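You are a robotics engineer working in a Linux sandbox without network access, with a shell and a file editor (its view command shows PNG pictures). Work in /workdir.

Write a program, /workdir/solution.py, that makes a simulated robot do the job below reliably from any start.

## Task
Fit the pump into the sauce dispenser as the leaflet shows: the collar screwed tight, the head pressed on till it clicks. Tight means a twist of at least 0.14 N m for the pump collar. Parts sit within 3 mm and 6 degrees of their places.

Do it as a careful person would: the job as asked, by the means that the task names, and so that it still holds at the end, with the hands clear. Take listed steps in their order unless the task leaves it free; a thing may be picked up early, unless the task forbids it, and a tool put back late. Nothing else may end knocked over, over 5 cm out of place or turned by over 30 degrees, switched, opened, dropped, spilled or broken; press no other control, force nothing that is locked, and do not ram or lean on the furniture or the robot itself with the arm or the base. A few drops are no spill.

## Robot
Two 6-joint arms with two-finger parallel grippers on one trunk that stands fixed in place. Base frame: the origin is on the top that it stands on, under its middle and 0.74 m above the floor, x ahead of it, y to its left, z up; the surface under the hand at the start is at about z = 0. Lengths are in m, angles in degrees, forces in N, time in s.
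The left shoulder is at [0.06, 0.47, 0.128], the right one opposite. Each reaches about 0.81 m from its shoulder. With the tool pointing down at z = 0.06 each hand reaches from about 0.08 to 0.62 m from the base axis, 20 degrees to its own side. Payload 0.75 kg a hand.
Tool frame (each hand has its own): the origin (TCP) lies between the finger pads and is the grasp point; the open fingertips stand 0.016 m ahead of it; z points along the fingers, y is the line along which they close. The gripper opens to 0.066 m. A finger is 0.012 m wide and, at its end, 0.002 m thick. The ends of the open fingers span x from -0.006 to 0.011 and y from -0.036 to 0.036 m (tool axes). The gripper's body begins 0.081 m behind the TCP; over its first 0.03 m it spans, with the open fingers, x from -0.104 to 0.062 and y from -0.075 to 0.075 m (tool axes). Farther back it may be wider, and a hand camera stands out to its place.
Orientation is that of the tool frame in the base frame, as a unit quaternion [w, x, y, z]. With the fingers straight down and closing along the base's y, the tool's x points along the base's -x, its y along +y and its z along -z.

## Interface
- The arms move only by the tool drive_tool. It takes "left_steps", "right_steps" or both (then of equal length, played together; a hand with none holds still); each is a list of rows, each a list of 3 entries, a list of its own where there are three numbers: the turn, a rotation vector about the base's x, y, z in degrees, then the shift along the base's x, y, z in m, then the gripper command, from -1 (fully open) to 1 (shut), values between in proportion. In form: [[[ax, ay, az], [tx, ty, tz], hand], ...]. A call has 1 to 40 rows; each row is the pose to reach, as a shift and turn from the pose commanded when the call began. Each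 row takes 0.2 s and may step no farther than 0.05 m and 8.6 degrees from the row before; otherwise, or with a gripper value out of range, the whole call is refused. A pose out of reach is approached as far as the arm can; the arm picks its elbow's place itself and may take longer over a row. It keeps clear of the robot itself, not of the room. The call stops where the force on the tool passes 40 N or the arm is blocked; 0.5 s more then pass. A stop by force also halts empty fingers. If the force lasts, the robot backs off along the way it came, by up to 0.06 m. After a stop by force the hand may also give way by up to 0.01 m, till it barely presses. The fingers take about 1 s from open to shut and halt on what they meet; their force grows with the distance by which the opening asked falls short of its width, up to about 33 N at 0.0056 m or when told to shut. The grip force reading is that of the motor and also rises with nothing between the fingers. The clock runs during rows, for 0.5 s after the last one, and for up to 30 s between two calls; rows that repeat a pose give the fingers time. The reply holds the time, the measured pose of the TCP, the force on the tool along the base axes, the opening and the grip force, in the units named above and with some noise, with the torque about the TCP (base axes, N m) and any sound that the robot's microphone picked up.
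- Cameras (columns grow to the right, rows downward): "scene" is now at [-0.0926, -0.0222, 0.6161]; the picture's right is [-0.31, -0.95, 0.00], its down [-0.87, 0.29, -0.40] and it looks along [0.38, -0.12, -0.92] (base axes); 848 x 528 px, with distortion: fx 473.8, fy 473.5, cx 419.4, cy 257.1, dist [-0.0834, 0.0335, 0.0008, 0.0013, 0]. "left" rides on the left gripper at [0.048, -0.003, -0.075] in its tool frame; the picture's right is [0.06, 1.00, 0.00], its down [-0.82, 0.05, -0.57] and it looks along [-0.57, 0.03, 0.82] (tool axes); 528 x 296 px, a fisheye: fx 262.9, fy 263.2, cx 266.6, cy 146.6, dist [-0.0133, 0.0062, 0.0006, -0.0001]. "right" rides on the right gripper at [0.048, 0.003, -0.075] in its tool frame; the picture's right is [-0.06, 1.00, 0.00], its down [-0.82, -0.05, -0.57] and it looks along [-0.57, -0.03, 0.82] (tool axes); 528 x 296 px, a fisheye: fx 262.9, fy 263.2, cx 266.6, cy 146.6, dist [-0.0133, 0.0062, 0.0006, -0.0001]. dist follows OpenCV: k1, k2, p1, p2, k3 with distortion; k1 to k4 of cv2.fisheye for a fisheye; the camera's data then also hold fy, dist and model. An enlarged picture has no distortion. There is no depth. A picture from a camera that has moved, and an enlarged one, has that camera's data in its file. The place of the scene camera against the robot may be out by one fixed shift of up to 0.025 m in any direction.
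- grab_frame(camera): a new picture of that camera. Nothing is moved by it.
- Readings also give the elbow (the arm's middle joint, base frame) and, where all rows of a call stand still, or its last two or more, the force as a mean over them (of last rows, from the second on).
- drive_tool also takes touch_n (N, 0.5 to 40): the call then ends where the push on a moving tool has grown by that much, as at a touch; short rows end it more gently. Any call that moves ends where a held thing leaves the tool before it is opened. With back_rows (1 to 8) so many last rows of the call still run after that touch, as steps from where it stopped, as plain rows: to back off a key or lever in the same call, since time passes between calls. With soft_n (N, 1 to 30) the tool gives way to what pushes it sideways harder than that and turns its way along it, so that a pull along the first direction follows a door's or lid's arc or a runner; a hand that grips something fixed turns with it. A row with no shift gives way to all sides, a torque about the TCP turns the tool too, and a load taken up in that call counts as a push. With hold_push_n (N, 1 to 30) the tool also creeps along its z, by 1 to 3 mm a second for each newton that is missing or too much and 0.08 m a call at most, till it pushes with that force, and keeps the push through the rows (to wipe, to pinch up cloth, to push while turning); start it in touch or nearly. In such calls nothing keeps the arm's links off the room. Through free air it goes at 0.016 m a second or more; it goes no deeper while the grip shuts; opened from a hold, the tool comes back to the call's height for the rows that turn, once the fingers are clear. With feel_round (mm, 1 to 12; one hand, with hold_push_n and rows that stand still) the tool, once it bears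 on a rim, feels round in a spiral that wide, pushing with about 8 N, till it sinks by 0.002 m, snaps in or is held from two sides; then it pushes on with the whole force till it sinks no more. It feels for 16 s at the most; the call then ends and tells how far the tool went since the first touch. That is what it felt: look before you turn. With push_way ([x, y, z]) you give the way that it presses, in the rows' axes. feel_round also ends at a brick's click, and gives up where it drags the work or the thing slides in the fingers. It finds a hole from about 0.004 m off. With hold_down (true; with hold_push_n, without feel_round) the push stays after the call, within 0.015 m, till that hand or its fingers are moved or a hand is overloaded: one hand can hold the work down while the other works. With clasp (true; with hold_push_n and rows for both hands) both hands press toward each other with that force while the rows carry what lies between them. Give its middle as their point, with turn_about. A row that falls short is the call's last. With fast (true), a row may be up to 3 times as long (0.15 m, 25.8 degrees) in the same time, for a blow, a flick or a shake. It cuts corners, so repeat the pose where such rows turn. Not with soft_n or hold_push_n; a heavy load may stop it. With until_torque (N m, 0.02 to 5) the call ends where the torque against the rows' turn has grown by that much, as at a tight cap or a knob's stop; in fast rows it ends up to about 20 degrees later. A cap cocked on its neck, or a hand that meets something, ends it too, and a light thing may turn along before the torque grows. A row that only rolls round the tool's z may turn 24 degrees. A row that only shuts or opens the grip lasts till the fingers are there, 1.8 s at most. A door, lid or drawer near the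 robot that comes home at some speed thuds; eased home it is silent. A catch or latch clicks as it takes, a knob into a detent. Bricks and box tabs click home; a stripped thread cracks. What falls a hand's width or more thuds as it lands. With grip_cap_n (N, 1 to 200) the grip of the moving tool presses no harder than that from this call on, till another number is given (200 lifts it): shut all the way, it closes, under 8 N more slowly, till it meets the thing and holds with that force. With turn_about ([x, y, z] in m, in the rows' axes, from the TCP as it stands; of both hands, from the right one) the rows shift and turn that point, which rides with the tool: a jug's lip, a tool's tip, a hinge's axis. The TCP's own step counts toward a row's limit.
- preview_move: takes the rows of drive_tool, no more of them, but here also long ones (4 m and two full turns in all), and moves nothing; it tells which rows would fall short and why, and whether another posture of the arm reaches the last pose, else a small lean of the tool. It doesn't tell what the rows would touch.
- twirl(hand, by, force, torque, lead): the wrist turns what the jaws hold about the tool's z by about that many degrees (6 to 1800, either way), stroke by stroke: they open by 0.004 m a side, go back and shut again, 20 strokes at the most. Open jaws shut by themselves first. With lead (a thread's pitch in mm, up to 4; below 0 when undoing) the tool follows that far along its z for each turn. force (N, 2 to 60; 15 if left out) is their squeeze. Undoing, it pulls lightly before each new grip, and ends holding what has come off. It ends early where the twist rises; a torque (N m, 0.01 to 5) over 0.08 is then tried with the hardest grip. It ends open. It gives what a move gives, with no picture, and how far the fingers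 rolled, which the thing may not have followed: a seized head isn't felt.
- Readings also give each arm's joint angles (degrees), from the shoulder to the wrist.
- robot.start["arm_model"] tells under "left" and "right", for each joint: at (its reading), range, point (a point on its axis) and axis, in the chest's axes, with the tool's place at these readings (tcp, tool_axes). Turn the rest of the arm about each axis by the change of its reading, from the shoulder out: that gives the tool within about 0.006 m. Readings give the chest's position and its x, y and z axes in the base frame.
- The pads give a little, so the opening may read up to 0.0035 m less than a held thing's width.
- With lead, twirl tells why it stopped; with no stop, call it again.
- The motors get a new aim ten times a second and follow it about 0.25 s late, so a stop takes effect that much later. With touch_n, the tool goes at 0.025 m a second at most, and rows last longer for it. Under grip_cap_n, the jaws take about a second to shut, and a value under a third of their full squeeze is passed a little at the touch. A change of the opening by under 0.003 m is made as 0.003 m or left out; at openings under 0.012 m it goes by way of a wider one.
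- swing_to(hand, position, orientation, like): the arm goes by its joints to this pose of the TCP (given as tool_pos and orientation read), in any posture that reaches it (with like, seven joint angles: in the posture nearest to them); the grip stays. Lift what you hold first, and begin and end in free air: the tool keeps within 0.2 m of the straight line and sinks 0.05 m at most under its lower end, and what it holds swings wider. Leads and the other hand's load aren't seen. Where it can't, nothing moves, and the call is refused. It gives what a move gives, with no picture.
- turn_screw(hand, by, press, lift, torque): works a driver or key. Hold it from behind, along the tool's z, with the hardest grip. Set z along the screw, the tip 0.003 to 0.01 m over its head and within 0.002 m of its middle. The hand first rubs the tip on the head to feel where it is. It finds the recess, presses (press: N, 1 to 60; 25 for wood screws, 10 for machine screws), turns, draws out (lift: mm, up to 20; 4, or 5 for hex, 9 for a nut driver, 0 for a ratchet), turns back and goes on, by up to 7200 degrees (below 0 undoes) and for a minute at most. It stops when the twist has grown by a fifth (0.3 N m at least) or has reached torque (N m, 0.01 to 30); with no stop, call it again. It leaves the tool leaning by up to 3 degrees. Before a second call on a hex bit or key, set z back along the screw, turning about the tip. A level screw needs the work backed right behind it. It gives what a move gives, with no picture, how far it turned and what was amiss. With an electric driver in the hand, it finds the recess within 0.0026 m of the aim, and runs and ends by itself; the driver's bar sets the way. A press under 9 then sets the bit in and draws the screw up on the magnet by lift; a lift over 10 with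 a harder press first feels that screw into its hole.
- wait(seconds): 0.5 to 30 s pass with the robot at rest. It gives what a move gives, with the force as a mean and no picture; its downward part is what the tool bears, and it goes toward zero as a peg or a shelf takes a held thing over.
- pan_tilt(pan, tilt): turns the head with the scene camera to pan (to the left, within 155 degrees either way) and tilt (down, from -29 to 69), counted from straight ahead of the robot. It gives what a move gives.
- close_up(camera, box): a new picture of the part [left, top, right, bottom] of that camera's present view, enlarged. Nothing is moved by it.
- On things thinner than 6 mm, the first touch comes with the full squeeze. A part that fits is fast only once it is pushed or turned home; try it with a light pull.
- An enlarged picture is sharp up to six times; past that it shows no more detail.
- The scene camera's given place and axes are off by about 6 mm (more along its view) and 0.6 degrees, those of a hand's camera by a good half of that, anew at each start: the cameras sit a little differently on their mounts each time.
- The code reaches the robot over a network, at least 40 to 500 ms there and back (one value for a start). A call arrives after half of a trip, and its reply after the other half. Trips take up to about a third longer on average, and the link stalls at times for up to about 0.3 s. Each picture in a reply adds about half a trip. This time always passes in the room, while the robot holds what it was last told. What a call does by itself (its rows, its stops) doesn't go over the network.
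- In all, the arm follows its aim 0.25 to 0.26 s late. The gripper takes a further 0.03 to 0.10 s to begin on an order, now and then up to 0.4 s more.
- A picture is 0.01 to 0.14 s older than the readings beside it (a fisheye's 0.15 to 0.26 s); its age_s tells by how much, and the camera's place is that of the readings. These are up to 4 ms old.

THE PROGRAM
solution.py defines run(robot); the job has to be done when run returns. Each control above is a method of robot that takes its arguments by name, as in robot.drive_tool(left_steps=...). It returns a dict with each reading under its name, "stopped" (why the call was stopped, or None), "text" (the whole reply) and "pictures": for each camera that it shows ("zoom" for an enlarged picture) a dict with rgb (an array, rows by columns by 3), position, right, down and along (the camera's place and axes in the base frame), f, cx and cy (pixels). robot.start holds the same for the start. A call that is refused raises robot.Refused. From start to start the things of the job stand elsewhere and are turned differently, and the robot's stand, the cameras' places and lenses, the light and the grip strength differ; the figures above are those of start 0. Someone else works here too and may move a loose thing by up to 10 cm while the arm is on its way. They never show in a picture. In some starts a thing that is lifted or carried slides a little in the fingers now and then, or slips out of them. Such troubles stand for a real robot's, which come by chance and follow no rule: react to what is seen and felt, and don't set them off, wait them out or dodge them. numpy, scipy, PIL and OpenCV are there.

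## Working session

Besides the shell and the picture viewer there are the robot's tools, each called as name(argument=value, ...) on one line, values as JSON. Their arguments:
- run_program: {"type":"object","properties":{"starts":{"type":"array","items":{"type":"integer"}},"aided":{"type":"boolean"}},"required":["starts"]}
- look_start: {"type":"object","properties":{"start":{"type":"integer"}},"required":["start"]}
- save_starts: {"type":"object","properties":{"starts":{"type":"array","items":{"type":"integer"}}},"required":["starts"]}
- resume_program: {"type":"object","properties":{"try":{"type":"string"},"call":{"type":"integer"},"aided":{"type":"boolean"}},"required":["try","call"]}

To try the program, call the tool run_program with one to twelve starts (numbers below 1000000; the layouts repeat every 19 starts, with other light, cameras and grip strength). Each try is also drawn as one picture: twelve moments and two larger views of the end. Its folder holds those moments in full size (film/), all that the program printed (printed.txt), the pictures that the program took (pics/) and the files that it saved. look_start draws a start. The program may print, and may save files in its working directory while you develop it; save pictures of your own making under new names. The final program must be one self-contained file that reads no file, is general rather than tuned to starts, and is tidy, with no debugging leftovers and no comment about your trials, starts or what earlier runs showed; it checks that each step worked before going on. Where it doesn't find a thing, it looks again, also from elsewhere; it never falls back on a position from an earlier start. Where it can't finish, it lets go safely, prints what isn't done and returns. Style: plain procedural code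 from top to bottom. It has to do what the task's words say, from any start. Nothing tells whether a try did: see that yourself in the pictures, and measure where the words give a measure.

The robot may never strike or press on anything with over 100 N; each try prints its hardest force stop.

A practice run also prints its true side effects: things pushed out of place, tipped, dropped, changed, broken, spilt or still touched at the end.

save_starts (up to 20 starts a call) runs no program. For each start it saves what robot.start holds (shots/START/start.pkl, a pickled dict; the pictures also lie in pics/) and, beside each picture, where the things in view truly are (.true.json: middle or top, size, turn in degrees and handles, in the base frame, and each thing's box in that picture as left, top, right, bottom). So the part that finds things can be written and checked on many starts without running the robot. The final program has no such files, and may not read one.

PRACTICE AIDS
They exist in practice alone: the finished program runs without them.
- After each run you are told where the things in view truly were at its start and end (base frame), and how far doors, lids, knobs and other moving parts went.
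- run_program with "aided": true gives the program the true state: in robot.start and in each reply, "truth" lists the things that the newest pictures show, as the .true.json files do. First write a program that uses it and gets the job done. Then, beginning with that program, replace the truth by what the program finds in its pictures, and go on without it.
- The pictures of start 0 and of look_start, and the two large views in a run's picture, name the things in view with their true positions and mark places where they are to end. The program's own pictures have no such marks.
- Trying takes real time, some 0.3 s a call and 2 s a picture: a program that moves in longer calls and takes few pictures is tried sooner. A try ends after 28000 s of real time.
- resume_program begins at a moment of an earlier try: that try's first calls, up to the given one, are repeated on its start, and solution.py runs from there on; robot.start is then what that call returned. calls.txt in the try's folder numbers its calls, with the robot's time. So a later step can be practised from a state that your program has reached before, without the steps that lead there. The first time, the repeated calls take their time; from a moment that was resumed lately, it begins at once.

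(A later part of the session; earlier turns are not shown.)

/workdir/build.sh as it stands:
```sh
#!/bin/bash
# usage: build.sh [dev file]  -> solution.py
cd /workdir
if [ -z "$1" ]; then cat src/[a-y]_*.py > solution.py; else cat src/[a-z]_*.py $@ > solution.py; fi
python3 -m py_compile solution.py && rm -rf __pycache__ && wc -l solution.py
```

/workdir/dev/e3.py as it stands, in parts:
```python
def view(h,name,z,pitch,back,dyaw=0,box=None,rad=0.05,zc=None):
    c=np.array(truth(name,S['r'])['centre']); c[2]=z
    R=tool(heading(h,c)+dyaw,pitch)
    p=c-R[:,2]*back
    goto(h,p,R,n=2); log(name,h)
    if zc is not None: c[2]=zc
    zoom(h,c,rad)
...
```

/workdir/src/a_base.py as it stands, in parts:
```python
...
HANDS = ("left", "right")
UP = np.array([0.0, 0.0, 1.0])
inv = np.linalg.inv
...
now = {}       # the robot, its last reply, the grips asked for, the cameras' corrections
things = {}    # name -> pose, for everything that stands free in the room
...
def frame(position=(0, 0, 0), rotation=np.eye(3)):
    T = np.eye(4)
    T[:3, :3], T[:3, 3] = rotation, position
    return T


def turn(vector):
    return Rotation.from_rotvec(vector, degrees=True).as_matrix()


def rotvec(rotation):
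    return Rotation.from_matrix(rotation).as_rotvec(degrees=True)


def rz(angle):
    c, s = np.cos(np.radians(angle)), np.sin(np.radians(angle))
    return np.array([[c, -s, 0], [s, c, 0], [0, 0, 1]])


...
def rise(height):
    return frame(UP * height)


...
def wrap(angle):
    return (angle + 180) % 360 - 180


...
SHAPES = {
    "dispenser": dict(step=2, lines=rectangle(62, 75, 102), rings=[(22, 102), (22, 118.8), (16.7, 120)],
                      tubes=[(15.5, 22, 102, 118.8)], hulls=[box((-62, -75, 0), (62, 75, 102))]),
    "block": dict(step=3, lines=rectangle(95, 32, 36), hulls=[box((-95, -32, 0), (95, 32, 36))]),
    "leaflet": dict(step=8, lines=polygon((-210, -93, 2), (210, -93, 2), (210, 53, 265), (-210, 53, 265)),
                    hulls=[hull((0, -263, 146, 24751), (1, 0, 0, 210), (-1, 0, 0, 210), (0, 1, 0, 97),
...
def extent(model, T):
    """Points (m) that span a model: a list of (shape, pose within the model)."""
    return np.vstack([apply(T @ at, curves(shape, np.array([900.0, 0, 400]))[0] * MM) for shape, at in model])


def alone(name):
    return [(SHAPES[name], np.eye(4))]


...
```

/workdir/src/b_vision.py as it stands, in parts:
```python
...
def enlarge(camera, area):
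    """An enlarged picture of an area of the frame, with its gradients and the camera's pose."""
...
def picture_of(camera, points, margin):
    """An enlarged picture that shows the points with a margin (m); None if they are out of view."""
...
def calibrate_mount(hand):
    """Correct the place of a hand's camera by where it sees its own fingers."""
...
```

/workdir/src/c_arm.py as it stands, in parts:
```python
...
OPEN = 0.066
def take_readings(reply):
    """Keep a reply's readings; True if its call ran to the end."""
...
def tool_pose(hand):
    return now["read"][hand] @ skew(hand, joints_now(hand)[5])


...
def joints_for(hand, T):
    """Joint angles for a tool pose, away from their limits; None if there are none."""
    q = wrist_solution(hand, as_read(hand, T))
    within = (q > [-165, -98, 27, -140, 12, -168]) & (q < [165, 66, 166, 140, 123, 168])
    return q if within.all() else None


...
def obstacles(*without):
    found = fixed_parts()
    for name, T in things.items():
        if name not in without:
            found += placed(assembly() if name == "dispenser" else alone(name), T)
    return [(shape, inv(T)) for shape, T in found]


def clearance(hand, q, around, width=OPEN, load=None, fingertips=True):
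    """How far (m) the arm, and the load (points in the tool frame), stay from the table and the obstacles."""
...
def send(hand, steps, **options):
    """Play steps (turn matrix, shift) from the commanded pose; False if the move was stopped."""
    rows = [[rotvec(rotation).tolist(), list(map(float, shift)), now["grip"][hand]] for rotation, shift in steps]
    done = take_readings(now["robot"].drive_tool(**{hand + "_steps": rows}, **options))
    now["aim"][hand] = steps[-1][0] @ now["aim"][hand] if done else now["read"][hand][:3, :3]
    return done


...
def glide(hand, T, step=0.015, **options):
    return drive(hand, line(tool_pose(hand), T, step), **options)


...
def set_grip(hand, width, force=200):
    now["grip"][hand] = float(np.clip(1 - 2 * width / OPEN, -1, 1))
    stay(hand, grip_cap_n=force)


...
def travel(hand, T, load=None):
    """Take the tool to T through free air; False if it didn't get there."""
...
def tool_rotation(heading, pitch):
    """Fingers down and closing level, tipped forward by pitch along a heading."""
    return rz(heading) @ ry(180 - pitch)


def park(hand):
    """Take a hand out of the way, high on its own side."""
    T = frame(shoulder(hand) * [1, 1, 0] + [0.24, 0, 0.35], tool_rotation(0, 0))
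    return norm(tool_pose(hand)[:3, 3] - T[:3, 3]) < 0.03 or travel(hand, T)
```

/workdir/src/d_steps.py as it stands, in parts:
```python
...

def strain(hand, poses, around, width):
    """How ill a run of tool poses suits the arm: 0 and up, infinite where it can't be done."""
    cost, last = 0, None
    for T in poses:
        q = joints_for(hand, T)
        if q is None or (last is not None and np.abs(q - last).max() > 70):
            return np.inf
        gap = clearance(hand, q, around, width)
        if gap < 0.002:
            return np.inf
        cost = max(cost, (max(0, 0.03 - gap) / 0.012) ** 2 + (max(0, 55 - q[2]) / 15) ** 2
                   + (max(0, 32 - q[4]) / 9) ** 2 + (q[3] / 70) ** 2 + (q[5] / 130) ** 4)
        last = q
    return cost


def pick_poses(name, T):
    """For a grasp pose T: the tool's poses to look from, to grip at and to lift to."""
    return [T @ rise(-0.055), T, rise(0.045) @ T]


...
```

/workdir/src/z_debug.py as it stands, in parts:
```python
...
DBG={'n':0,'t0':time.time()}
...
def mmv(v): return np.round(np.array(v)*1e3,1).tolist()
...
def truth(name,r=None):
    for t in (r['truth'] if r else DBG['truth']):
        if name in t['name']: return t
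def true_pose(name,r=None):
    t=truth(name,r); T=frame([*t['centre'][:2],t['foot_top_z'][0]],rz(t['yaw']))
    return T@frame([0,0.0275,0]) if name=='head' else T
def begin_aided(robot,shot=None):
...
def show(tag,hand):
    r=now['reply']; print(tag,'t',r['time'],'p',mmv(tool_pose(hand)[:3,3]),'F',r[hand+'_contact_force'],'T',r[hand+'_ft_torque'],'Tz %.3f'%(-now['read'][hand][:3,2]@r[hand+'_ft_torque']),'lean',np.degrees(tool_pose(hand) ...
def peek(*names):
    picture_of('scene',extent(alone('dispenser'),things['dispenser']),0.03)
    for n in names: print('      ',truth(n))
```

```bash
cd /workdir; cat > dev/e10.py <<'E'
def run(robot):
    robot=begin_aided(robot,15); things['dispenser']=frame([0.237,-0.032,0],rz(-92))
    hand='right'; now['grip'][hand]=1.0
    T=now['read'][hand]
    for k in range(16):
        at=now['read'][hand]
        shift=(T[:3,3]-at[:3,3])*[0.7,0.7,0]-UP*0.004; tw=rotvec(T[:3,:3]@at[:3,:3].T)
        ok=send(hand,[(turn(tw*j/3),shift*j/3) for j in (1,2,3)]); show('down',hand)
        if k%3==2: peek('head','plunger')
        if not ok: break
    peek('head','plunger')
    set_grip(hand,OPEN); glide(hand,rise(0.10)@tool_pose(hand)); peek('head','plunger','collar')
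E
./build.sh dev/e10.py
```

```text
823 solution.py
```

resume_program(try="018_start15", call=282, aided=true)

```text
start 15: the program ran to its end; ended at 460 s after 25 calls; force stops 0; side effects: none; picture: runs/019_start15/film.png
truly, at the start (base frame, m): sauce dispenser middle [0.237, -0.032, 0.06], turned -92.0 degrees; pump barrel middle [0.214, 0.144, 0.056], turned -131.0 degrees; pump spring middle [0.304, 0.164, 0.046], turned -98.0 degrees; pump plunger middle [0.295, 0.105, 0.055], turned -98.0 degrees; pump collar middle [0.393, -0.117, 0.019], turned -156.0 degrees; pump head middle [0.381, -0.299, 0.012], turned -126.0 degrees; pump parts block middle [0.304, 0.164, 0.018], turned -98.0 degrees; pump leaflet middle [0.488, 0.195, 0.133], turned -93.0 degrees
truly, at the end (base frame, m): sauce dispenser middle [0.237, -0.032, 0.06], turned -92.0 degrees; pump plunger middle [0.237, -0.032, 0.145], turned -115.0 degrees; pump collar middle [0.237, -0.032, 0.125], turned -110.0 degrees; pump head middle [0.21, -0.034, 0.177], turned -86.0 degrees; pump parts block middle [0.304, 0.164, 0.018], turned -98.0 degrees; pump leaflet middle [0.488, 0.195, 0.133], turned -93.0 degrees
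      {'name': 'pump plunger', 'centre': [0.237, -0.032, 0.144], 'size': [0.022, 0.022, 0.058], 'yaw': -120.0, 'tilt': 0, 'foot_top_z': [0.115, 0.173]}
down t 443.7 p [241.6, -28.8, 189.0] F [-1.2, -2.1, 17.2] T [0.06, 0.24, -0.03] Tz -0.077 lean [13.2  8.1] w 0.0325 33.3 q6 29.3 call 13
down t 445.3 p [241.7, -28.5, 188.5] F [0.9, 1.4, 22.5] T [-0.22, 0.27, -0.07] Tz -0.055 lean [13.2  8.1] w 0.0325 32.9 q6 29.3 call 14
  call 15 drive_tool None {'heard': 'snap'}
down t 446.9 p [241.8, -28.2, 184.3] F [0.8, 1.4, 22.6] T [-0.09, 0.26, -0.06] Tz -0.072 lean [13.2  7.6] w 0.0326 33.2 q6 29.2 call 15
       {'name': 'pump head', 'centre': [0.21, -0.032, 0.175], 'size': [0.034, 0.089, 0.024], 'yaw': -91.0, 'tilt': 1, 'foot_top_z': [0.163, 0.188]}
       {'name': 'pump plunger', 'centre': [0.237, -0.032, 0.144], 'size': [0.022, 0.022, 0.058], 'yaw': -120.0, 'tilt': 1, 'foot_top_z': [0.115, 0.173]}
down t 449.3 p [242.1, -27.7, 184.0] F [2.3, 7.1, 29.5] T [-0.26, 0.43, -0.09] Tz -0.087 lean [13.3  8. ] w 0.0325 32.9 q6 28.8 call 17
down t 450.8 p [242.2, -27.7, 184.1] F [1.7, 2.7, 28.9] T [0.29, 0.28, 0.03] Tz -0.081 lean [13.4  8.5] w 0.0325 32.9 q6 29.1 call 18
down t 452.4 p [242.0, -28.1, 184.0] F [0.9, -3.6, 27.8] T [0.4, 0.24, 0.01] Tz -0.120 lean [13.5  8.3] w 0.0325 32.9 q6 29.6 call 19
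       {'name': 'pump head', 'centre': [0.21, -0.031, 0.176], 'size': [0.034, 0.089, 0.024], 'yaw': -91.0, 'tilt': 0, 'foot_top_z': [0.163, 0.188]}
       {'name': 'pump plunger', 'centre': [0.237, -0.032, 0.144], 'size': [0.022, 0.022, 0.058], 'yaw': -121.0, 'tilt': 0, 'foot_top_z': [0.115, 0.173]}
down t 454.8 p [241.4, -28.7, 183.6] F [0.1, 0.8, 34.0] T [0.18, 0.3, -0.02] Tz -0.104 lean [13.3  8.3] w 0.0325 33.3 q6 29.3 call 21
       {'name': 'pump head', 'centre': [0.209, -0.032, 0.175], 'size': [0.034, 0.089, 0.024], 'yaw': -91.0, 'tilt': 1, 'foot_top_z': [0.163, 0.188]}
       {'name': 'pump plunger', 'centre': [0.237, -0.032, 0.144], 'size': [0.022, 0.022, 0.058], 'yaw': -120.0, 'tilt': 1, 'foot_top_z': [0.115, 0.173]}
       {'name': 'pump head', 'centre': [0.21, -0.034, 0.177], 'size': [0.034, 0.089, 0.024], 'yaw': -86.0, 'tilt': 0, 'foot_top_z': [0.164, 0.189]}
       {'name': 'pump plunger', 'centre': [0.237, -0.032, 0.145], 'size': [0.022, 0.022, 0.058], 'yaw': -115.0, 'tilt': 0, 'foot_top_z': [0.116, 0.174]}
       {'name': 'pump collar', 'centre': [0.237, -0.032, 0.125], 'size': [0.053, 0.053, 0.038], 'yaw': -110.0, 'tilt': 0, 'foot_top_z': [0.106, 0.144]}
```

```bash
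cd /workdir && sed -E 's/ T \[[^]]*\] Tz [^ ]*//; s/.size.: \[[^]]*\], //' $(ls -d runs/* | tail -1)/printed.txt | cut -c1-200 | head -60
```

```text
down t 427.0 p [241.1, -29.0, 197.7] F [3.9, 12.1, 3.5] lean [13.1  7.7] w 0.0325 33.1 q6 28.6 call 1
down t 428.6 p [241.0, -29.2, 193.8] F [4.7, 12.6, 3.5] lean [13.1  7.9] w 0.0325 32.9 q6 28.7 call 2
down t 430.2 p [240.9, -29.2, 192.6] F [4.4, 14.2, 5.7] lean [13.2  8.1] w 0.0325 33.2 q6 28.9 call 3
       {'name': 'pump head', 'centre': [0.209, -0.033, 0.184], 'yaw': -91.0, 'tilt': 1, 'foot_top_z': [0.171, 0.197]}
       {'name': 'pump plunger', 'centre': [0.237, -0.033, 0.145], 'yaw': -120.0, 'tilt': 1, 'foot_top_z': [0.115, 0.174]}
down t 432.7 p [240.9, -29.2, 192.4] F [1.4, 4.1, 3.1] lean [13.3  8.5] w 0.0325 33.0 q6 29.2 call 5
down t 434.2 p [240.8, -29.5, 192.3] F [-1.5, -2.1, 2.8] lean [13.3  8.4] w 0.0325 32.9 q6 29.2 call 6
down t 435.9 p [241.2, -29.6, 191.5] F [-1.9, -6.0, 3.3] lean [13.5  8. ] w 0.0325 33.0 q6 29.2 call 7
       {'name': 'pump head', 'centre': [0.209, -0.033, 0.182], 'yaw': -91.0, 'tilt': 1, 'foot_top_z': [0.169, 0.195]}
       {'name': 'pump plunger', 'centre': [0.237, -0.033, 0.144], 'yaw': -120.0, 'tilt': 2, 'foot_top_z': [0.115, 0.174]}
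down t 438.2 p [241.3, -29.4, 191.1] F [-0.2, -2.7, 10.3] lean [13.5  7.8] w 0.0325 33.1 q6 29.2 call 9
down t 439.7 p [241.8, -27.8, 190.0] F [1.8, 4.5, 15.9] lean [13.3  8.4] w 0.0325 33.1 q6 29.0 call 10
down t 441.3 p [241.7, -28.2, 189.5] F [0.0, 0.2, 15.8] lean [13.3  8.3] w 0.0325 33.5 q6 29.0 call 11
       {'name': 'pump head', 'centre': [0.209, -0.032, 0.18], 'yaw': -91.0, 'tilt': 2, 'foot_top_z': [0.167, 0.193]}
       {'name': 'pump plunger', 'centre': [0.237, -0.032, 0.144], 'yaw': -120.0, 'tilt': 0, 'foot_top_z': [0.115, 0.173]}
down t 443.7 p [241.6, -28.8, 189.0] F [-1.2, -2.1, 17.2] lean [13.2  8.1] w 0.0325 33.3 q6 29.3 call 13
down t 445.3 p [241.7, -28.5, 188.5] F [0.9, 1.4, 22.5] lean [13.2  8.1] w 0.0325 32.9 q6 29.3 call 14
  call 15 drive_tool None {'heard': 'snap'}
down t 446.9 p [241.8, -28.2, 184.3] F [0.8, 1.4, 22.6] lean [13.2  7.6] w 0.0326 33.2 q6 29.2 call 15
       {'name': 'pump head', 'centre': [0.21, -0.032, 0.175], 'yaw': -91.0, 'tilt': 1, 'foot_top_z': [0.163, 0.188]}
       {'name': 'pump plunger', 'centre': [0.237, -0.032, 0.144], 'yaw': -120.0, 'tilt': 1, 'foot_top_z': [0.115, 0.173]}
down t 449.3 p [242.1, -27.7, 184.0] F [2.3, 7.1, 29.5] lean [13.3  8. ] w 0.0325 32.9 q6 28.8 call 17
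down t 450.8 p [242.2, -27.7, 184.1] F [1.7, 2.7, 28.9] lean [13.4  8.5] w 0.0325 32.9 q6 29.1 call 18
down t 452.4 p [242.0, -28.1, 184.0] F [0.9, -3.6, 27.8] lean [13.5  8.3] w 0.0325 32.9 q6 29.6 call 19
       {'name': 'pump head', 'centre': [0.21, -0.031, 0.176], 'yaw': -91.0, 'tilt': 0, 'foot_top_z': [0.163, 0.188]}
       {'name': 'pump plunger', 'centre': [0.237, -0.032, 0.144], 'yaw': -121.0, 'tilt': 0, 'foot_top_z': [0.115, 0.173]}
down t 454.8 p [241.4, -28.7, 183.6] F [0.1, 0.8, 34.0] lean [13.3  8.3] w 0.0325 33.3 q6 29.3 call 21
       {'name': 'pump head', 'centre': [0.209, -0.032, 0.175], 'yaw': -91.0, 'tilt': 1, 'foot_top_z': [0.163, 0.188]}
       {'name': 'pump plunger', 'centre': [0.237, -0.032, 0.144], 'yaw': -120.0, 'tilt': 1, 'foot_top_z': [0.115, 0.173]}
       {'name': 'pump head', 'centre': [0.21, -0.034, 0.177], 'yaw': -86.0, 'tilt': 0, 'foot_top_z': [0.164, 0.189]}
       {'name': 'pump plunger', 'centre': [0.237, -0.032, 0.145], 'yaw': -115.0, 'tilt': 0, 'foot_top_z': [0.116, 0.174]}
       {'name': 'pump collar', 'centre': [0.237, -0.032, 0.125], 'yaw': -110.0, 'tilt': 0, 'foot_top_z': [0.106, 0.144]}
```

```bash
cd /workdir && nproc && free -g | head -2 && python3 - <<'E'
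def sub(f,a,b):
    s=open(f).read(); assert a in s,(f,a); open(f,'w').write(s.replace(a,b))
sub('src/d_steps.py','''def pick_poses(name, T):''','''def viewpoints(hand, point, distance, margin, toward=None):
    """Tool poses from which the hand's camera sees a point from a distance, the easiest first."""
    around, found = obstacles(), []
    sight = frame([0.048 - distance * 0.38, 0, -0.075 + distance * 0.925])
    for heading in range(0, 360, 15):
        for pitch in (0, 12, 24, 36):
            T = frame(point, tool_rotation(heading, pitch)) @ inv(sight)
            cost = strain(hand, [T], around, OPEN, margin) + ((pitch - 20) / 20) ** 2
            if toward is not None:
                cost += (wrap(heading - toward) / 15) ** 2
            if cost < np.inf:
                found.append((cost, T))
    return sorted(found, key=lambda view: view[0])


def pick_poses(name, T):''')
sub('src/d_steps.py','def strain(hand, poses, around, width):','def strain(hand, poses, around, width, margin=0.0):')
sub('src/d_steps.py','gap = clearance(hand, q, around, width)\n','gap = clearance(hand, q, around, width) - margin\n')
E
cat > dev/c1.py <<'E'
def keep(tag,pic):
    if pic is None: return
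    DBG.setdefault('kept',[]).append(dict(tag=tag,pic={k:pic[k] for k in('rgb','T','f','cx','cy','camera')},truth=DBG['truth'],reply={k:v for k,v in now['reply'].items() if k not in('pictures','text')},read=dict(now['read']),mount=dict(now['mount'])))
    pickle.dump(dict(start={k:v for k,v in now['robot'].start.items()},kept=DBG['kept']),open('data.pkl','wb'))
def run(robot):
    robot=begin_aided(robot)
    for h in HANDS: print(calibrate_mount(h))
    for h in HANDS:
        T=tool_pose(h); glide(h,rise(max(0.0,0.34-T[2,3]))@T,0.035); print(park(h))
    take_readings(robot.pan_tilt(pan=0,tilt=69))
    keep('overview',enlarge('scene',[0,0,848,528]))
    for name in SHAPES:
        if truth(name): things[name]=true_pose(name)
    print({k:mmv(v[:3,3]) for k,v in things.items()})
    for name in ('dispenser','block','barrel','collar','head'):
        if name in things: keep(name,picture_of('scene',extent(alone(name),things[name]),0.045))
    for h in HANDS:
        V=viewpoints(h,things['dispenser'][:3,3]+[0,0,0.09],0.26,0.04)
        print(h,len(V),V and (V[0][0],joints_for(h,V[0][1])))
        if V and travel(h,V[0][1]):
            keep('hand',enlarge(h,[0,0,528,296]))
            keep('hand_dispenser',picture_of(h,extent(alone('dispenser'),things['dispenser']),0.025))
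            keep('scene_dispenser',picture_of('scene',extent(alone('dispenser'),things['dispenser']),0.045))
        park(h)
E
./build.sh dev/c1.py
```

```text
2
               total        used        free      shared  buff/cache   available
Mem:               3           0           3           0           0           3
850 solution.py
```

run_program(starts=[0,1,2,3,4,5,6,7,8,9], aided=true)

```text
start 0: the program ran to its end; ended at 25 s after 23 calls; force stops 0; side effects: none; picture: runs/020_start0/film.png
truly, at the start (base frame, m): sauce dispenser middle [0.205, -0.024, 0.06], turned -114.0 degrees; pump barrel middle [0.296, 0.135, 0.056], turned -8.0 degrees; pump spring middle [0.136, 0.194, 0.046], turned -64.0 degrees; pump plunger middle [0.162, 0.14, 0.055], turned -64.0 degrees; pump collar middle [0.17, -0.195, 0.019], turned 84.0 degrees; pump head middle [0.075, -0.256, 0.012], turned -94.0 degrees; pump leaflet middle [0.469, 0.251, 0.133], turned -80.0 degrees; pump parts block middle [0.136, 0.194, 0.018], turned -64.0 degrees
truly, at the end (base frame, m): sauce dispenser middle [0.205, -0.024, 0.06], turned -114.0 degrees; pump barrel middle [0.296, 0.135, 0.056], turned -8.0 degrees; pump spring middle [0.136, 0.194, 0.046], turned -64.0 degrees; pump plunger middle [0.162, 0.14, 0.055], turned -64.0 degrees; pump collar middle [0.17, -0.195, 0.019], turned 84.0 degrees; pump head middle [0.075, -0.256, 0.012], turned -94.0 degrees; pump leaflet middle [0.469, 0.251, 0.133], turned -80.0 degrees
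  match#1 left other q 0.87 d [1.8, 0.5, -1.8] rot [0.3, -0.1, -0.2] t=0 (0.5s)
True
  match#2 right other q 0.90 d [0.7, -1.2, -3.7] rot [-0.1, 0.0, -0.1] t=0 (0.5s)
True
True
True
{'dispenser': [205.0, -24.0, 0.0], 'block': [136.0, 194.0, 0.0], 'leaflet': [469.0, 251.0, 0.0], 'barrel': [296.0, 135.0, 0.0], 'spring': [136.0, 194.0, 26.0], 'plunger': [162.0, 140.0, 26.0], 'collar': [170.0, -195.0, 0.0], 'head': [102.4, -257.9, 0.0]}
left 37 (np.float64(0.04021730053464521), array([-72.7974,  -7.2756, 103.0296,  -1.0315,  60.2657,   2.524 ]))
right 51 (np.float64(0.041194191422581336), array([ 69.8332, -15.8065, 111.5253,   2.4146,  60.3896,  -5.9158]))

start 1: the program ran to its end; ended at 36 s after 23 calls; force stops 0; side effects: none; picture: runs/020_start1/film.png
truly, at the start (base frame, m): sauce dispenser middle [0.321, 0.011, 0.06], turned -87.0 degrees; pump barrel middle [0.391, 0.254, 0.056], turned 174.0 degrees; pump spring middle [0.335, 0.194, 0.046], turned -105.0 degrees; pump plunger middle [0.32, 0.136, 0.055], turned -105.0 degrees; pump collar middle [0.197, -0.374, 0.019], turned 153.0 degrees; pump head middle [0.304, -0.121, 0.012], turned -43.0 degrees; pump parts block middle [0.335, 0.194, 0.018], turned -105.0 degrees; pump leaflet middle [0.601, 0.182, 0.133], turned -90.0 degrees
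truly, at the end (base frame, m): sauce dispenser middle [0.321, 0.011, 0.06], turned -87.0 degrees; pump barrel middle [0.391, 0.254, 0.056], turned 174.0 degrees; pump spring middle [0.335, 0.194, 0.046], turned -105.0 degrees; pump plunger middle [0.32, 0.136, 0.055], turned -105.0 degrees; pump collar middle [0.197, -0.374, 0.019], turned 153.0 degrees; pump head middle [0.304, -0.121, 0.012], turned -43.0 degrees; pump parts block middle [0.335, 0.194, 0.018], turned -105.0 degrees
  match#1 left other q 0.85 d [-1.4, 1.7, -1.3] rot [0.2, -0.0, -0.1] t=0 (0.7s)
True
  match#2 right other q 0.82 d [3.3, 3.2, -1.0] rot [0.1, 0.0, -0.1] t=0 (0.5s)
True
  call 3 drive_tool None {'left hand out of reach, approached as far as the arm can': 'row 2 (row 2: joint 5 at its end (1 is at the shoulder); short by 0.007 m and 0.0 degrees)'}
True
True
{'dispenser': [321.0, 11.0, 0.0], 'block': [335.0, 194.0, 0.0], 'leaflet': [601.0, 182.0, 0.0], 'barrel': [391.0, 254.0, 0.0], 'spring': [335.0, 194.0, 26.0], 'plunger': [320.0, 136.0, 26.0], 'collar': [197.0, -374.0, 0.0], 'head': [322.8, -100.9, 0.0]}
left 40 (np.float64(0.04001846110235966), array([-60.6433,  -4.8241, 100.367 ,   0.3008,  60.4587,  -0.736 ]))
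right 34 (np.float64(0.0402472547240445), array([62.3666, -1.2778, 96.2991, -1.1003, 61.0013,  2.6956]))

start 2: the program ran to its end; ended at 26 s after 23 calls; force stops 0; side effects: none; picture: runs/020_start2/film.png
truly, at the start (base frame, m): sauce dispenser middle [0.156, -0.06, 0.06], turned 52.0 degrees; pump barrel middle [0.027, 0.114, 0.056], turned 105.0 degrees; pump spring middle [0.243, 0.188, 0.046], turned -92.0 degrees; pump plunger middle [0.241, 0.128, 0.055], turned -92.0 degrees; pump collar middle [0.34, -0.136, 0.019], turned 126.0 degrees; pump head middle [0.119, -0.252, 0.012], turned 74.0 degrees; pump leaflet middle [0.424, 0.28, 0.133], turned -98.0 degrees; pump parts block middle [0.243, 0.188, 0.018], turned -92.0 degrees
truly, at the end (base frame, m): sauce dispenser middle [0.156, -0.06, 0.06], turned 52.0 degrees; pump barrel middle [0.027, 0.114, 0.056], turned 105.0 degrees; pump spring middle [0.243, 0.188, 0.046], turned -92.0 degrees; pump plunger middle [0.241, 0.128, 0.055], turned -92.0 degrees; pump collar middle [0.34, -0.136, 0.019], turned 126.0 degrees; pump head middle [0.119, -0.252, 0.012], turned 74.0 degrees; pump leaflet middle [0.424, 0.28, 0.133], turned -98.0 degrees; pump parts block middle [0.243, 0.188, 0.018], turned -92.0 degrees
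  match#1 left other q 0.81 d [-2.9, -1.2, 2.8] rot [-0.1, 0.0, 0.1] t=0 (0.5s)
True
  match#2 right other q 0.82 d [-1.2, -0.3, -2.3] rot [-0.1, 0.0, 0.1] t=0 (0.4s)
True
  call 3 drive_tool None {'left hand out of reach, approached as far as the arm can': 'row 3 (row 3: joint 5 at its end (1 is at the shoulder); short by 0.014 m and 0.0 degrees)'}
True
True
{'dispenser': [156.0, -60.0, 0.0], 'block': [243.0, 188.0, 0.0], 'leaflet': [424.0, 280.0, 0.0], 'barrel': [27.0, 114.0, 0.0], 'spring': [243.0, 188.0, 26.0], 'plunger': [241.0, 128.0, 26.0], 'collar': [340.0, -136.0, 0.0], 'head': [92.6, -244.4, 0.0]}
left 26 (np.float64(0.04243289705348012), array([-82.4101,  -2.6457,  97.9137,   3.44  ,  60.9539,  -8.4474]))
right 56 (np.float64(0.0404986341576712), array([ 78.3859, -25.1068, 119.3523,  -1.5619,  61.8005,   3.832 ]))

start 3: the program ran to its end; ended at 26 s after 23 calls; force stops 0; side effects: none; picture: runs/020_start3/film.png
truly, at the start (base frame, m): sauce dispenser middle [0.2, -0.08, 0.06], turned 157.0 degrees; pump barrel middle [0.296, 0.26, 0.056], turned 175.0 degrees; pump spring middle [0.309, 0.144, 0.046], turned -66.0 degrees; pump plunger middle [0.333, 0.089, 0.055], turned -66.0 degrees; pump collar middle [0.345, -0.256, 0.019], turned 42.0 degrees; pump head middle [0.356, -0.386, 0.012], turned -18.0 degrees; pump parts block middle [0.309, 0.144, 0.018], turned -66.0 degrees; pump leaflet middle [0.529, 0.182, 0.133], turned -97.0 degrees
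truly, at the end (base frame, m): sauce dispenser middle [0.2, -0.08, 0.06], turned 157.0 degrees; pump barrel middle [0.296, 0.26, 0.056], turned 175.0 degrees; pump spring middle [0.309, 0.144, 0.046], turned -66.0 degrees; pump plunger middle [0.333, 0.089, 0.055], turned -66.0 degrees; pump collar middle [0.345, -0.256, 0.019], turned 42.0 degrees; pump head middle [0.356, -0.386, 0.012], turned -18.0 degrees; pump leaflet middle [0.529, 0.182, 0.133], turned -97.0 degrees
  match#1 left other q 0.83 d [-1.6, 0.1, -4.4] rot [0.1, -0.1, 0.0] t=0 (0.4s)
True
  match#2 right other q 0.89 d [-1.4, 1.9, 8.9] rot [-0.1, 0.2, 0.2] t=0 (0.3s)
True
  call 3 drive_tool None {'left hand out of reach, approached as far as the arm can': 'row 1 (row 1: joint 5 at its end (1 is at the shoulder); short by 0.004 m and 0.0 degrees)'}
True
True
{'dispenser': [200.0, -80.0, 0.0], 'block': [309.0, 144.0, 0.0], 'leaflet': [529.0, 182.0, 0.0], 'barrel': [296.0, 260.0, 0.0], 'spring': [309.0, 144.0, 26.0], 'plunger': [333.0, 89.0, 26.0], 'collar': [345.0, -256.0, 0.0], 'head': [364.5, -359.8, 0.0]}
left 20 (np.float64(0.04005357594310695), array([-76.1099,   2.5743,  91.6498,   0.5123,  61.7808,  -1.2563]))
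right 62 (np.float64(0.043434071449400424), array([ 66.0846, -26.2075, 120.1743,   4.0807,  62.3508, -10.0517]))

start 4: the program ran to its end; ended at 30 s after 23 calls; force stops 0; side effects: none; picture: runs/020_start4/film.png
truly, at the start (base frame, m): sauce dispenser middle [0.322, -0.124, 0.06], turned -54.0 degrees; pump barrel middle [0.147, -0.048, 0.056], turned -130.0 degrees; pump spring middle [0.292, 0.213, 0.046], turned -84.0 degrees; pump plunger middle [0.299, 0.153, 0.055], turned -84.0 degrees; pump collar middle [0.163, -0.137, 0.019], turned 80.0 degrees; pump head middle [0.349, -0.313, 0.012], turned 90.0 degrees; pump parts block middle [0.292, 0.213, 0.018], turned -84.0 degrees; pump leaflet middle [0.517, 0.217, 0.133], turned -90.0 degrees
truly, at the end (base frame, m): sauce dispenser middle [0.322, -0.124, 0.06], turned -54.0 degrees; pump barrel middle [0.147, -0.048, 0.056], turned -130.0 degrees; pump spring middle [0.292, 0.213, 0.046], turned -84.0 degrees; pump plunger middle [0.299, 0.153, 0.055], turned -84.0 degrees; pump collar middle [0.163, -0.137, 0.019], turned 80.0 degrees; pump head middle [0.349, -0.313, 0.012], turned 90.0 degrees; pump parts block middle [0.292, 0.213, 0.018], turned -84.0 degrees; pump leaflet middle [0.517, 0.217, 0.133], turned -90.0 degrees
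  match#1 left other q 0.85 d [-1.9, -1.0, 0.1] rot [0.1, 0.0, -0.0] t=0 (0.5s)
True
  match#2 right other q 0.61 d [-8.4, 0.2, 2.4] rot [0.0, 0.0, -0.0] t=0 (0.8s)
True
  call 3 drive_tool None {'left hand out of reach, approached as far as the arm can': 'row 3 (row 3: joint 5 at its end (1 is at the shoulder); short by 0.03 m and 0.0 degrees)'}
True
True
{'dispenser': [322.0, -124.0, 0.0], 'block': [292.0, 213.0, 0.0], 'leaflet': [517.0, 217.0, 0.0], 'barrel': [147.0, -48.0, 0.0], 'spring': [292.0, 213.0, 26.0], 'plunger': [299.0, 153.0, 26.0], 'collar': [163.0, -137.0, 0.0], 'head': [321.5, -313.0, 0.0]}
left 14 (np.float64(0.04306392437892334), array([-68.857 ,  19.3737,  68.3164,   3.8565,  68.6084,  -9.5104]))
right 66 (np.float64(0.04725332589873733), array([ 47.1366, -22.0901, 116.9349,   5.8963,  61.8184, -14.5761]))

start 5: the program ran to its end; ended at 22 s after 22 calls; force stops 0; side effects: none; picture: runs/020_start5/film.png
truly, at the start (base frame, m): sauce dispenser middle [0.224, -0.083, 0.06], turned 137.0 degrees; pump spring middle [0.11, 0.141, 0.046], turned -103.0 degrees; pump plunger middle [0.097, 0.082, 0.055], turned -103.0 degrees; pump collar middle [0.045, -0.269, 0.019], turned -178.0 degrees; pump head middle [-0.078, -0.105, 0.012], turned -152.0 degrees; pump leaflet middle [0.379, 0.275, 0.133], turned -96.0 degrees
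truly, at the end (base frame, m): sauce dispenser middle [0.224, -0.083, 0.06], turned 137.0 degrees; pump barrel middle [-0.096, 0.036, 0.056], turned 48.0 degrees; pump spring middle [0.11, 0.141, 0.046], turned -103.0 degrees; pump plunger middle [0.097, 0.082, 0.055], turned -103.0 degrees; pump collar middle [0.045, -0.269, 0.019], turned -178.0 degrees; pump head middle [-0.078, -0.105, 0.012], turned -152.0 degrees; pump leaflet middle [0.379, 0.275, 0.133], turned -96.0 degrees
  match#1 left other q 0.86 d [0.8, -0.2, -1.3] rot [0.0, 0.1, 0.2] t=0 (0.6s)
True
  match#2 right other q 0.58 d [-9.3, -1.0, 4.6] rot [0.1, 0.0, -0.1] t=0 (0.4s)
False
True
True
{'dispenser': [224.0, -83.0, 0.0], 'leaflet': [379.0, 275.0, 0.0], 'spring': [110.0, 141.0, 26.0], 'plunger': [97.0, 82.0, 26.0], 'collar': [45.0, -269.0, 0.0], 'head': [-65.1, -129.3, 0.0], 'barrel': [-96.0, 36.0, 0.0]}
left 15 (np.float64(0.04022580750358237), array([-72.712 ,   4.316 ,  89.4739,  -1.0515,  62.231 ,   2.5803]))
right 64 (np.float64(0.04743171075327107), array([ 73.0808, -24.7082, 119.0687,  -5.9666,  62.3224,  14.7634]))

start 6: the program ran to its end; ended at 24 s after 22 calls; force stops 0; side effects: none; picture: runs/020_start6/film.png
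truly, at the start (base frame, m): sauce dispenser middle [0.147, -0.078, 0.06], turned 164.0 degrees; pump barrel middle [0.151, 0.108, 0.056], turned 114.0 degrees; pump spring middle [0.074, 0.164, 0.046], turned -91.0 degrees; pump plunger middle [0.073, 0.104, 0.055], turned -91.0 degrees; pump collar middle [0.236, -0.221, 0.019], turned 71.0 degrees; pump head middle [0.03, -0.247, 0.012], turned -139.0 degrees; pump leaflet middle [0.387, 0.207, 0.133], turned -89.0 degrees
truly, at the end (base frame, m): sauce dispenser middle [0.147, -0.078, 0.06], turned 164.0 degrees; pump barrel middle [0.151, 0.108, 0.056], turned 114.0 degrees; pump spring middle [0.074, 0.164, 0.046], turned -91.0 degrees; pump plunger middle [0.073, 0.104, 0.055], turned -91.0 degrees; pump collar middle [0.236, -0.221, 0.019], turned 71.0 degrees; pump head middle [0.03, -0.247, 0.012], turned -139.0 degrees; pump leaflet middle [0.387, 0.207, 0.133], turned -89.0 degrees
  match#1 left other q 0.81 d [-1.4, 0.9, 1.3] rot [0.2, -0.0, 0.0] t=0 (0.4s)
True
  match#2 right other q 0.79 d [3.1, -4.5, 0.3] rot [-0.1, 0.0, -0.1] t=0 (0.5s)
True
True
True
{'dispenser': [147.0, -78.0, 0.0], 'leaflet': [387.0, 207.0, 0.0], 'barrel': [151.0, 108.0, 0.0], 'spring': [74.0, 164.0, 26.0], 'plunger': [73.0, 104.0, 26.0], 'collar': [236.0, -221.0, 0.0], 'head': [48.0, -267.8, 0.0]}
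left 16 (np.float64(0.04371716173527495), array([-84.2146,   0.4863,  94.1933,   4.2438,  61.6615, -10.4473]))
right 58 (np.float64(0.041005472965262794), array([ 79.8563, -28.9331, 122.1011,  -2.2162,  62.9259,   5.4473]))

start 7: the program ran to its end; ended at 32 s after 23 calls; force stops 0; side effects: none; picture: runs/020_start7/film.png
truly, at the start (base frame, m): sauce dispenser middle [0.367, 0.036, 0.06], turned -7.0 degrees; pump barrel middle [0.187, 0.454, 0.056], turned -32.0 degrees; pump spring middle [0.298, 0.238, 0.046], turned -93.0 degrees; pump plunger middle [0.295, 0.178, 0.055], turned -93.0 degrees; pump collar middle [0.536, -0.205, 0.019], turned -54.0 degrees; pump head middle [0.273, -0.135, 0.012], turned -119.0 degrees; pump parts block middle [0.298, 0.238, 0.018], turned -93.0 degrees; pump leaflet middle [0.58, 0.299, 0.133], turned -84.0 degrees
truly, at the end (base frame, m): sauce dispenser middle [0.367, 0.036, 0.06], turned -7.0 degrees; pump barrel middle [0.187, 0.454, 0.056], turned -32.0 degrees; pump spring middle [0.298, 0.238, 0.046], turned -93.0 degrees; pump plunger middle [0.295, 0.178, 0.055], turned -93.0 degrees; pump collar middle [0.536, -0.205, 0.019], turned -54.0 degrees; pump head middle [0.273, -0.135, 0.012], turned -119.0 degrees; pump parts block middle [0.298, 0.238, 0.018], turned -93.0 degrees; pump leaflet middle [0.58, 0.299, 0.133], turned -84.0 degrees
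  match#1 left other q 0.83 d [0.3, -0.5, 0.9] rot [0.2, -0.1, 0.0] t=0 (0.5s)
True
  match#2 right other q 0.87 d [1.1, -1.1, -2.6] rot [0.1, -0.1, -0.4] t=0 (0.3s)
True
True
True
{'dispenser': [367.0, 36.0, 0.0], 'block': [298.0, 238.0, 0.0], 'leaflet': [580.0, 299.0, 0.0], 'barrel': [187.0, 454.0, 0.0], 'spring': [298.0, 238.0, 26.0], 'plunger': [295.0, 178.0, 26.0], 'collar': [536.0, -205.0, 0.0], 'head': [297.1, -148.3, 0.0]}
left 37 (np.float64(0.04305403108423134), array([-51.7095,  -3.9244,  99.3561,  -3.8506,  60.8463,   9.4605]))
right 25 (np.float64(0.0401457385499377), array([58.1468,  7.2191, 85.6619,  0.8449, 63.1327, -2.0749]))

start 8: the program ran to its end; ended at 30 s after 23 calls; force stops 0; side effects: none; picture: runs/020_start8/film.png
truly, at the start (base frame, m): sauce dispenser middle [0.355, 0.019, 0.06], turned 6.0 degrees; pump barrel middle [0.378, 0.216, 0.056], turned 52.0 degrees; pump spring middle [0.189, 0.153, 0.046], turned -80.0 degrees; pump plunger middle [0.199, 0.094, 0.055], turned -80.0 degrees; pump collar middle [0.236, -0.172, 0.019], turned -11.0 degrees; pump head middle [0.512, -0.186, 0.012], turned 76.0 degrees; pump parts block middle [0.189, 0.153, 0.018], turned -80.0 degrees; pump leaflet middle [0.556, 0.186, 0.133], turned -95.0 degrees
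truly, at the end (base frame, m): sauce dispenser middle [0.355, 0.019, 0.06], turned 6.0 degrees; pump barrel middle [0.378, 0.216, 0.056], turned 52.0 degrees; pump spring middle [0.189, 0.153, 0.046], turned -80.0 degrees; pump plunger middle [0.199, 0.094, 0.055], turned -80.0 degrees; pump collar middle [0.236, -0.172, 0.019], turned -11.0 degrees; pump head middle [0.512, -0.186, 0.012], turned 76.0 degrees
  match#1 left other q 0.79 d [-1.1, -2.2, 1.8] rot [0.0, -0.1, -0.3] t=0 (0.3s)
True
  match#2 right other q 0.72 d [-1.2, -3.1, -1.5] rot [-0.0, 0.0, -0.4] t=0 (0.5s)
True
  call 3 drive_tool None {'left hand out of reach, approached as far as the arm can': 'row 3 (row 3: joint 5 at its end (1 is at the shoulder); short by 0.008 m and 0.0 degrees)'}
True
True
{'dispenser': [355.0, 19.0, 0.0], 'block': [189.0, 153.0, 0.0], 'leaflet': [556.0, 186.0, 0.0], 'barrel': [378.0, 216.0, 0.0], 'spring': [189.0, 153.0, 26.0], 'plunger': [199.0, 94.0, 26.0], 'collar': [236.0, -172.0, 0.0], 'head': [485.3, -179.3, 0.0]}
left 36 (np.float64(0.041105606525376), array([-55.007 ,  -2.7165,  97.9954,  -2.3237,  60.822 ,   5.6965]))
right 25 (np.float64(0.04012119789280465), array([58.3279,  3.2591, 90.7931,  0.7705, 61.9591, -1.8899]))

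start 9: the program ran to its end; ended at 28 s after 23 calls; force stops 0; side effects: none; picture: runs/020_start9/film.png
truly, at the start (base frame, m): sauce dispenser middle [0.158, -0.059, 0.06], turned -82.0 degrees; pump barrel middle [0.183, 0.064, 0.056], turned 100.0 degrees; pump spring middle [0.228, 0.219, 0.046], turned -96.0 degrees; pump plunger middle [0.222, 0.159, 0.055], turned -96.0 degrees; pump collar middle [0.306, 0.008, 0.019], turned -15.0 degrees; pump head middle [0.242, -0.189, 0.012], turned 92.0 degrees; pump leaflet middle [0.479, 0.212, 0.133], turned -84.0 degrees; pump parts block middle [0.228, 0.219, 0.018], turned -96.0 degrees
truly, at the end (base frame, m): sauce dispenser middle [0.158, -0.059, 0.06], turned -82.0 degrees; pump barrel middle [0.183, 0.064, 0.056], turned 100.0 degrees; pump spring middle [0.228, 0.219, 0.046], turned -96.0 degrees; pump plunger middle [0.222, 0.159, 0.055], turned -96.0 degrees; pump collar middle [0.306, 0.008, 0.019], turned -15.0 degrees; pump head middle [0.242, -0.189, 0.012], turned 92.0 degrees; pump leaflet middle [0.479, 0.212, 0.133], turned -84.0 degrees; pump parts block middle [0.228, 0.219, 0.018], turned -96.0 degrees
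  match#1 left other q 0.80 d [0.7, -2.8, -3.6] rot [-0.0, 0.0, -0.1] t=0 (0.5s)
True
  match#2 right other q 0.89 d [1.1, -0.7, -1.3] rot [-0.2, 0.0, -0.0] t=0 (0.4s)
True
True
True
{'dispenser': [158.0, -59.0, 0.0], 'block': [228.0, 219.0, 0.0], 'leaflet': [479.0, 212.0, 0.0], 'barrel': [183.0, 64.0, 0.0], 'spring': [228.0, 219.0, 26.0], 'plunger': [222.0, 159.0, 26.0], 'collar': [306.0, 8.0, 0.0], 'head': [214.5, -190.0, 0.0]}
left 27 (np.float64(0.04220753088035034), array([-82.058 ,  -2.782 ,  98.0517,   3.278 ,  60.9317,  -8.0471]))
right 56 (np.float64(0.04037717937043274), array([ 77.9434, -24.8355, 119.1275,  -1.3587,  61.7429,   3.3327]))
```

```bash
cd /workdir && cat >> src/z_debug.py <<'E'
_print=print
_log=open('log.txt','a')
def print(*a,**k):
    _print(*a,**k,file=_log); _log.flush()
    if a and isinstance(a[0],str) and a[0].startswith(('Not done','The pump')): _print(*a)
E
./build.sh dev/c1.py
```

```text
855 solution.py
```

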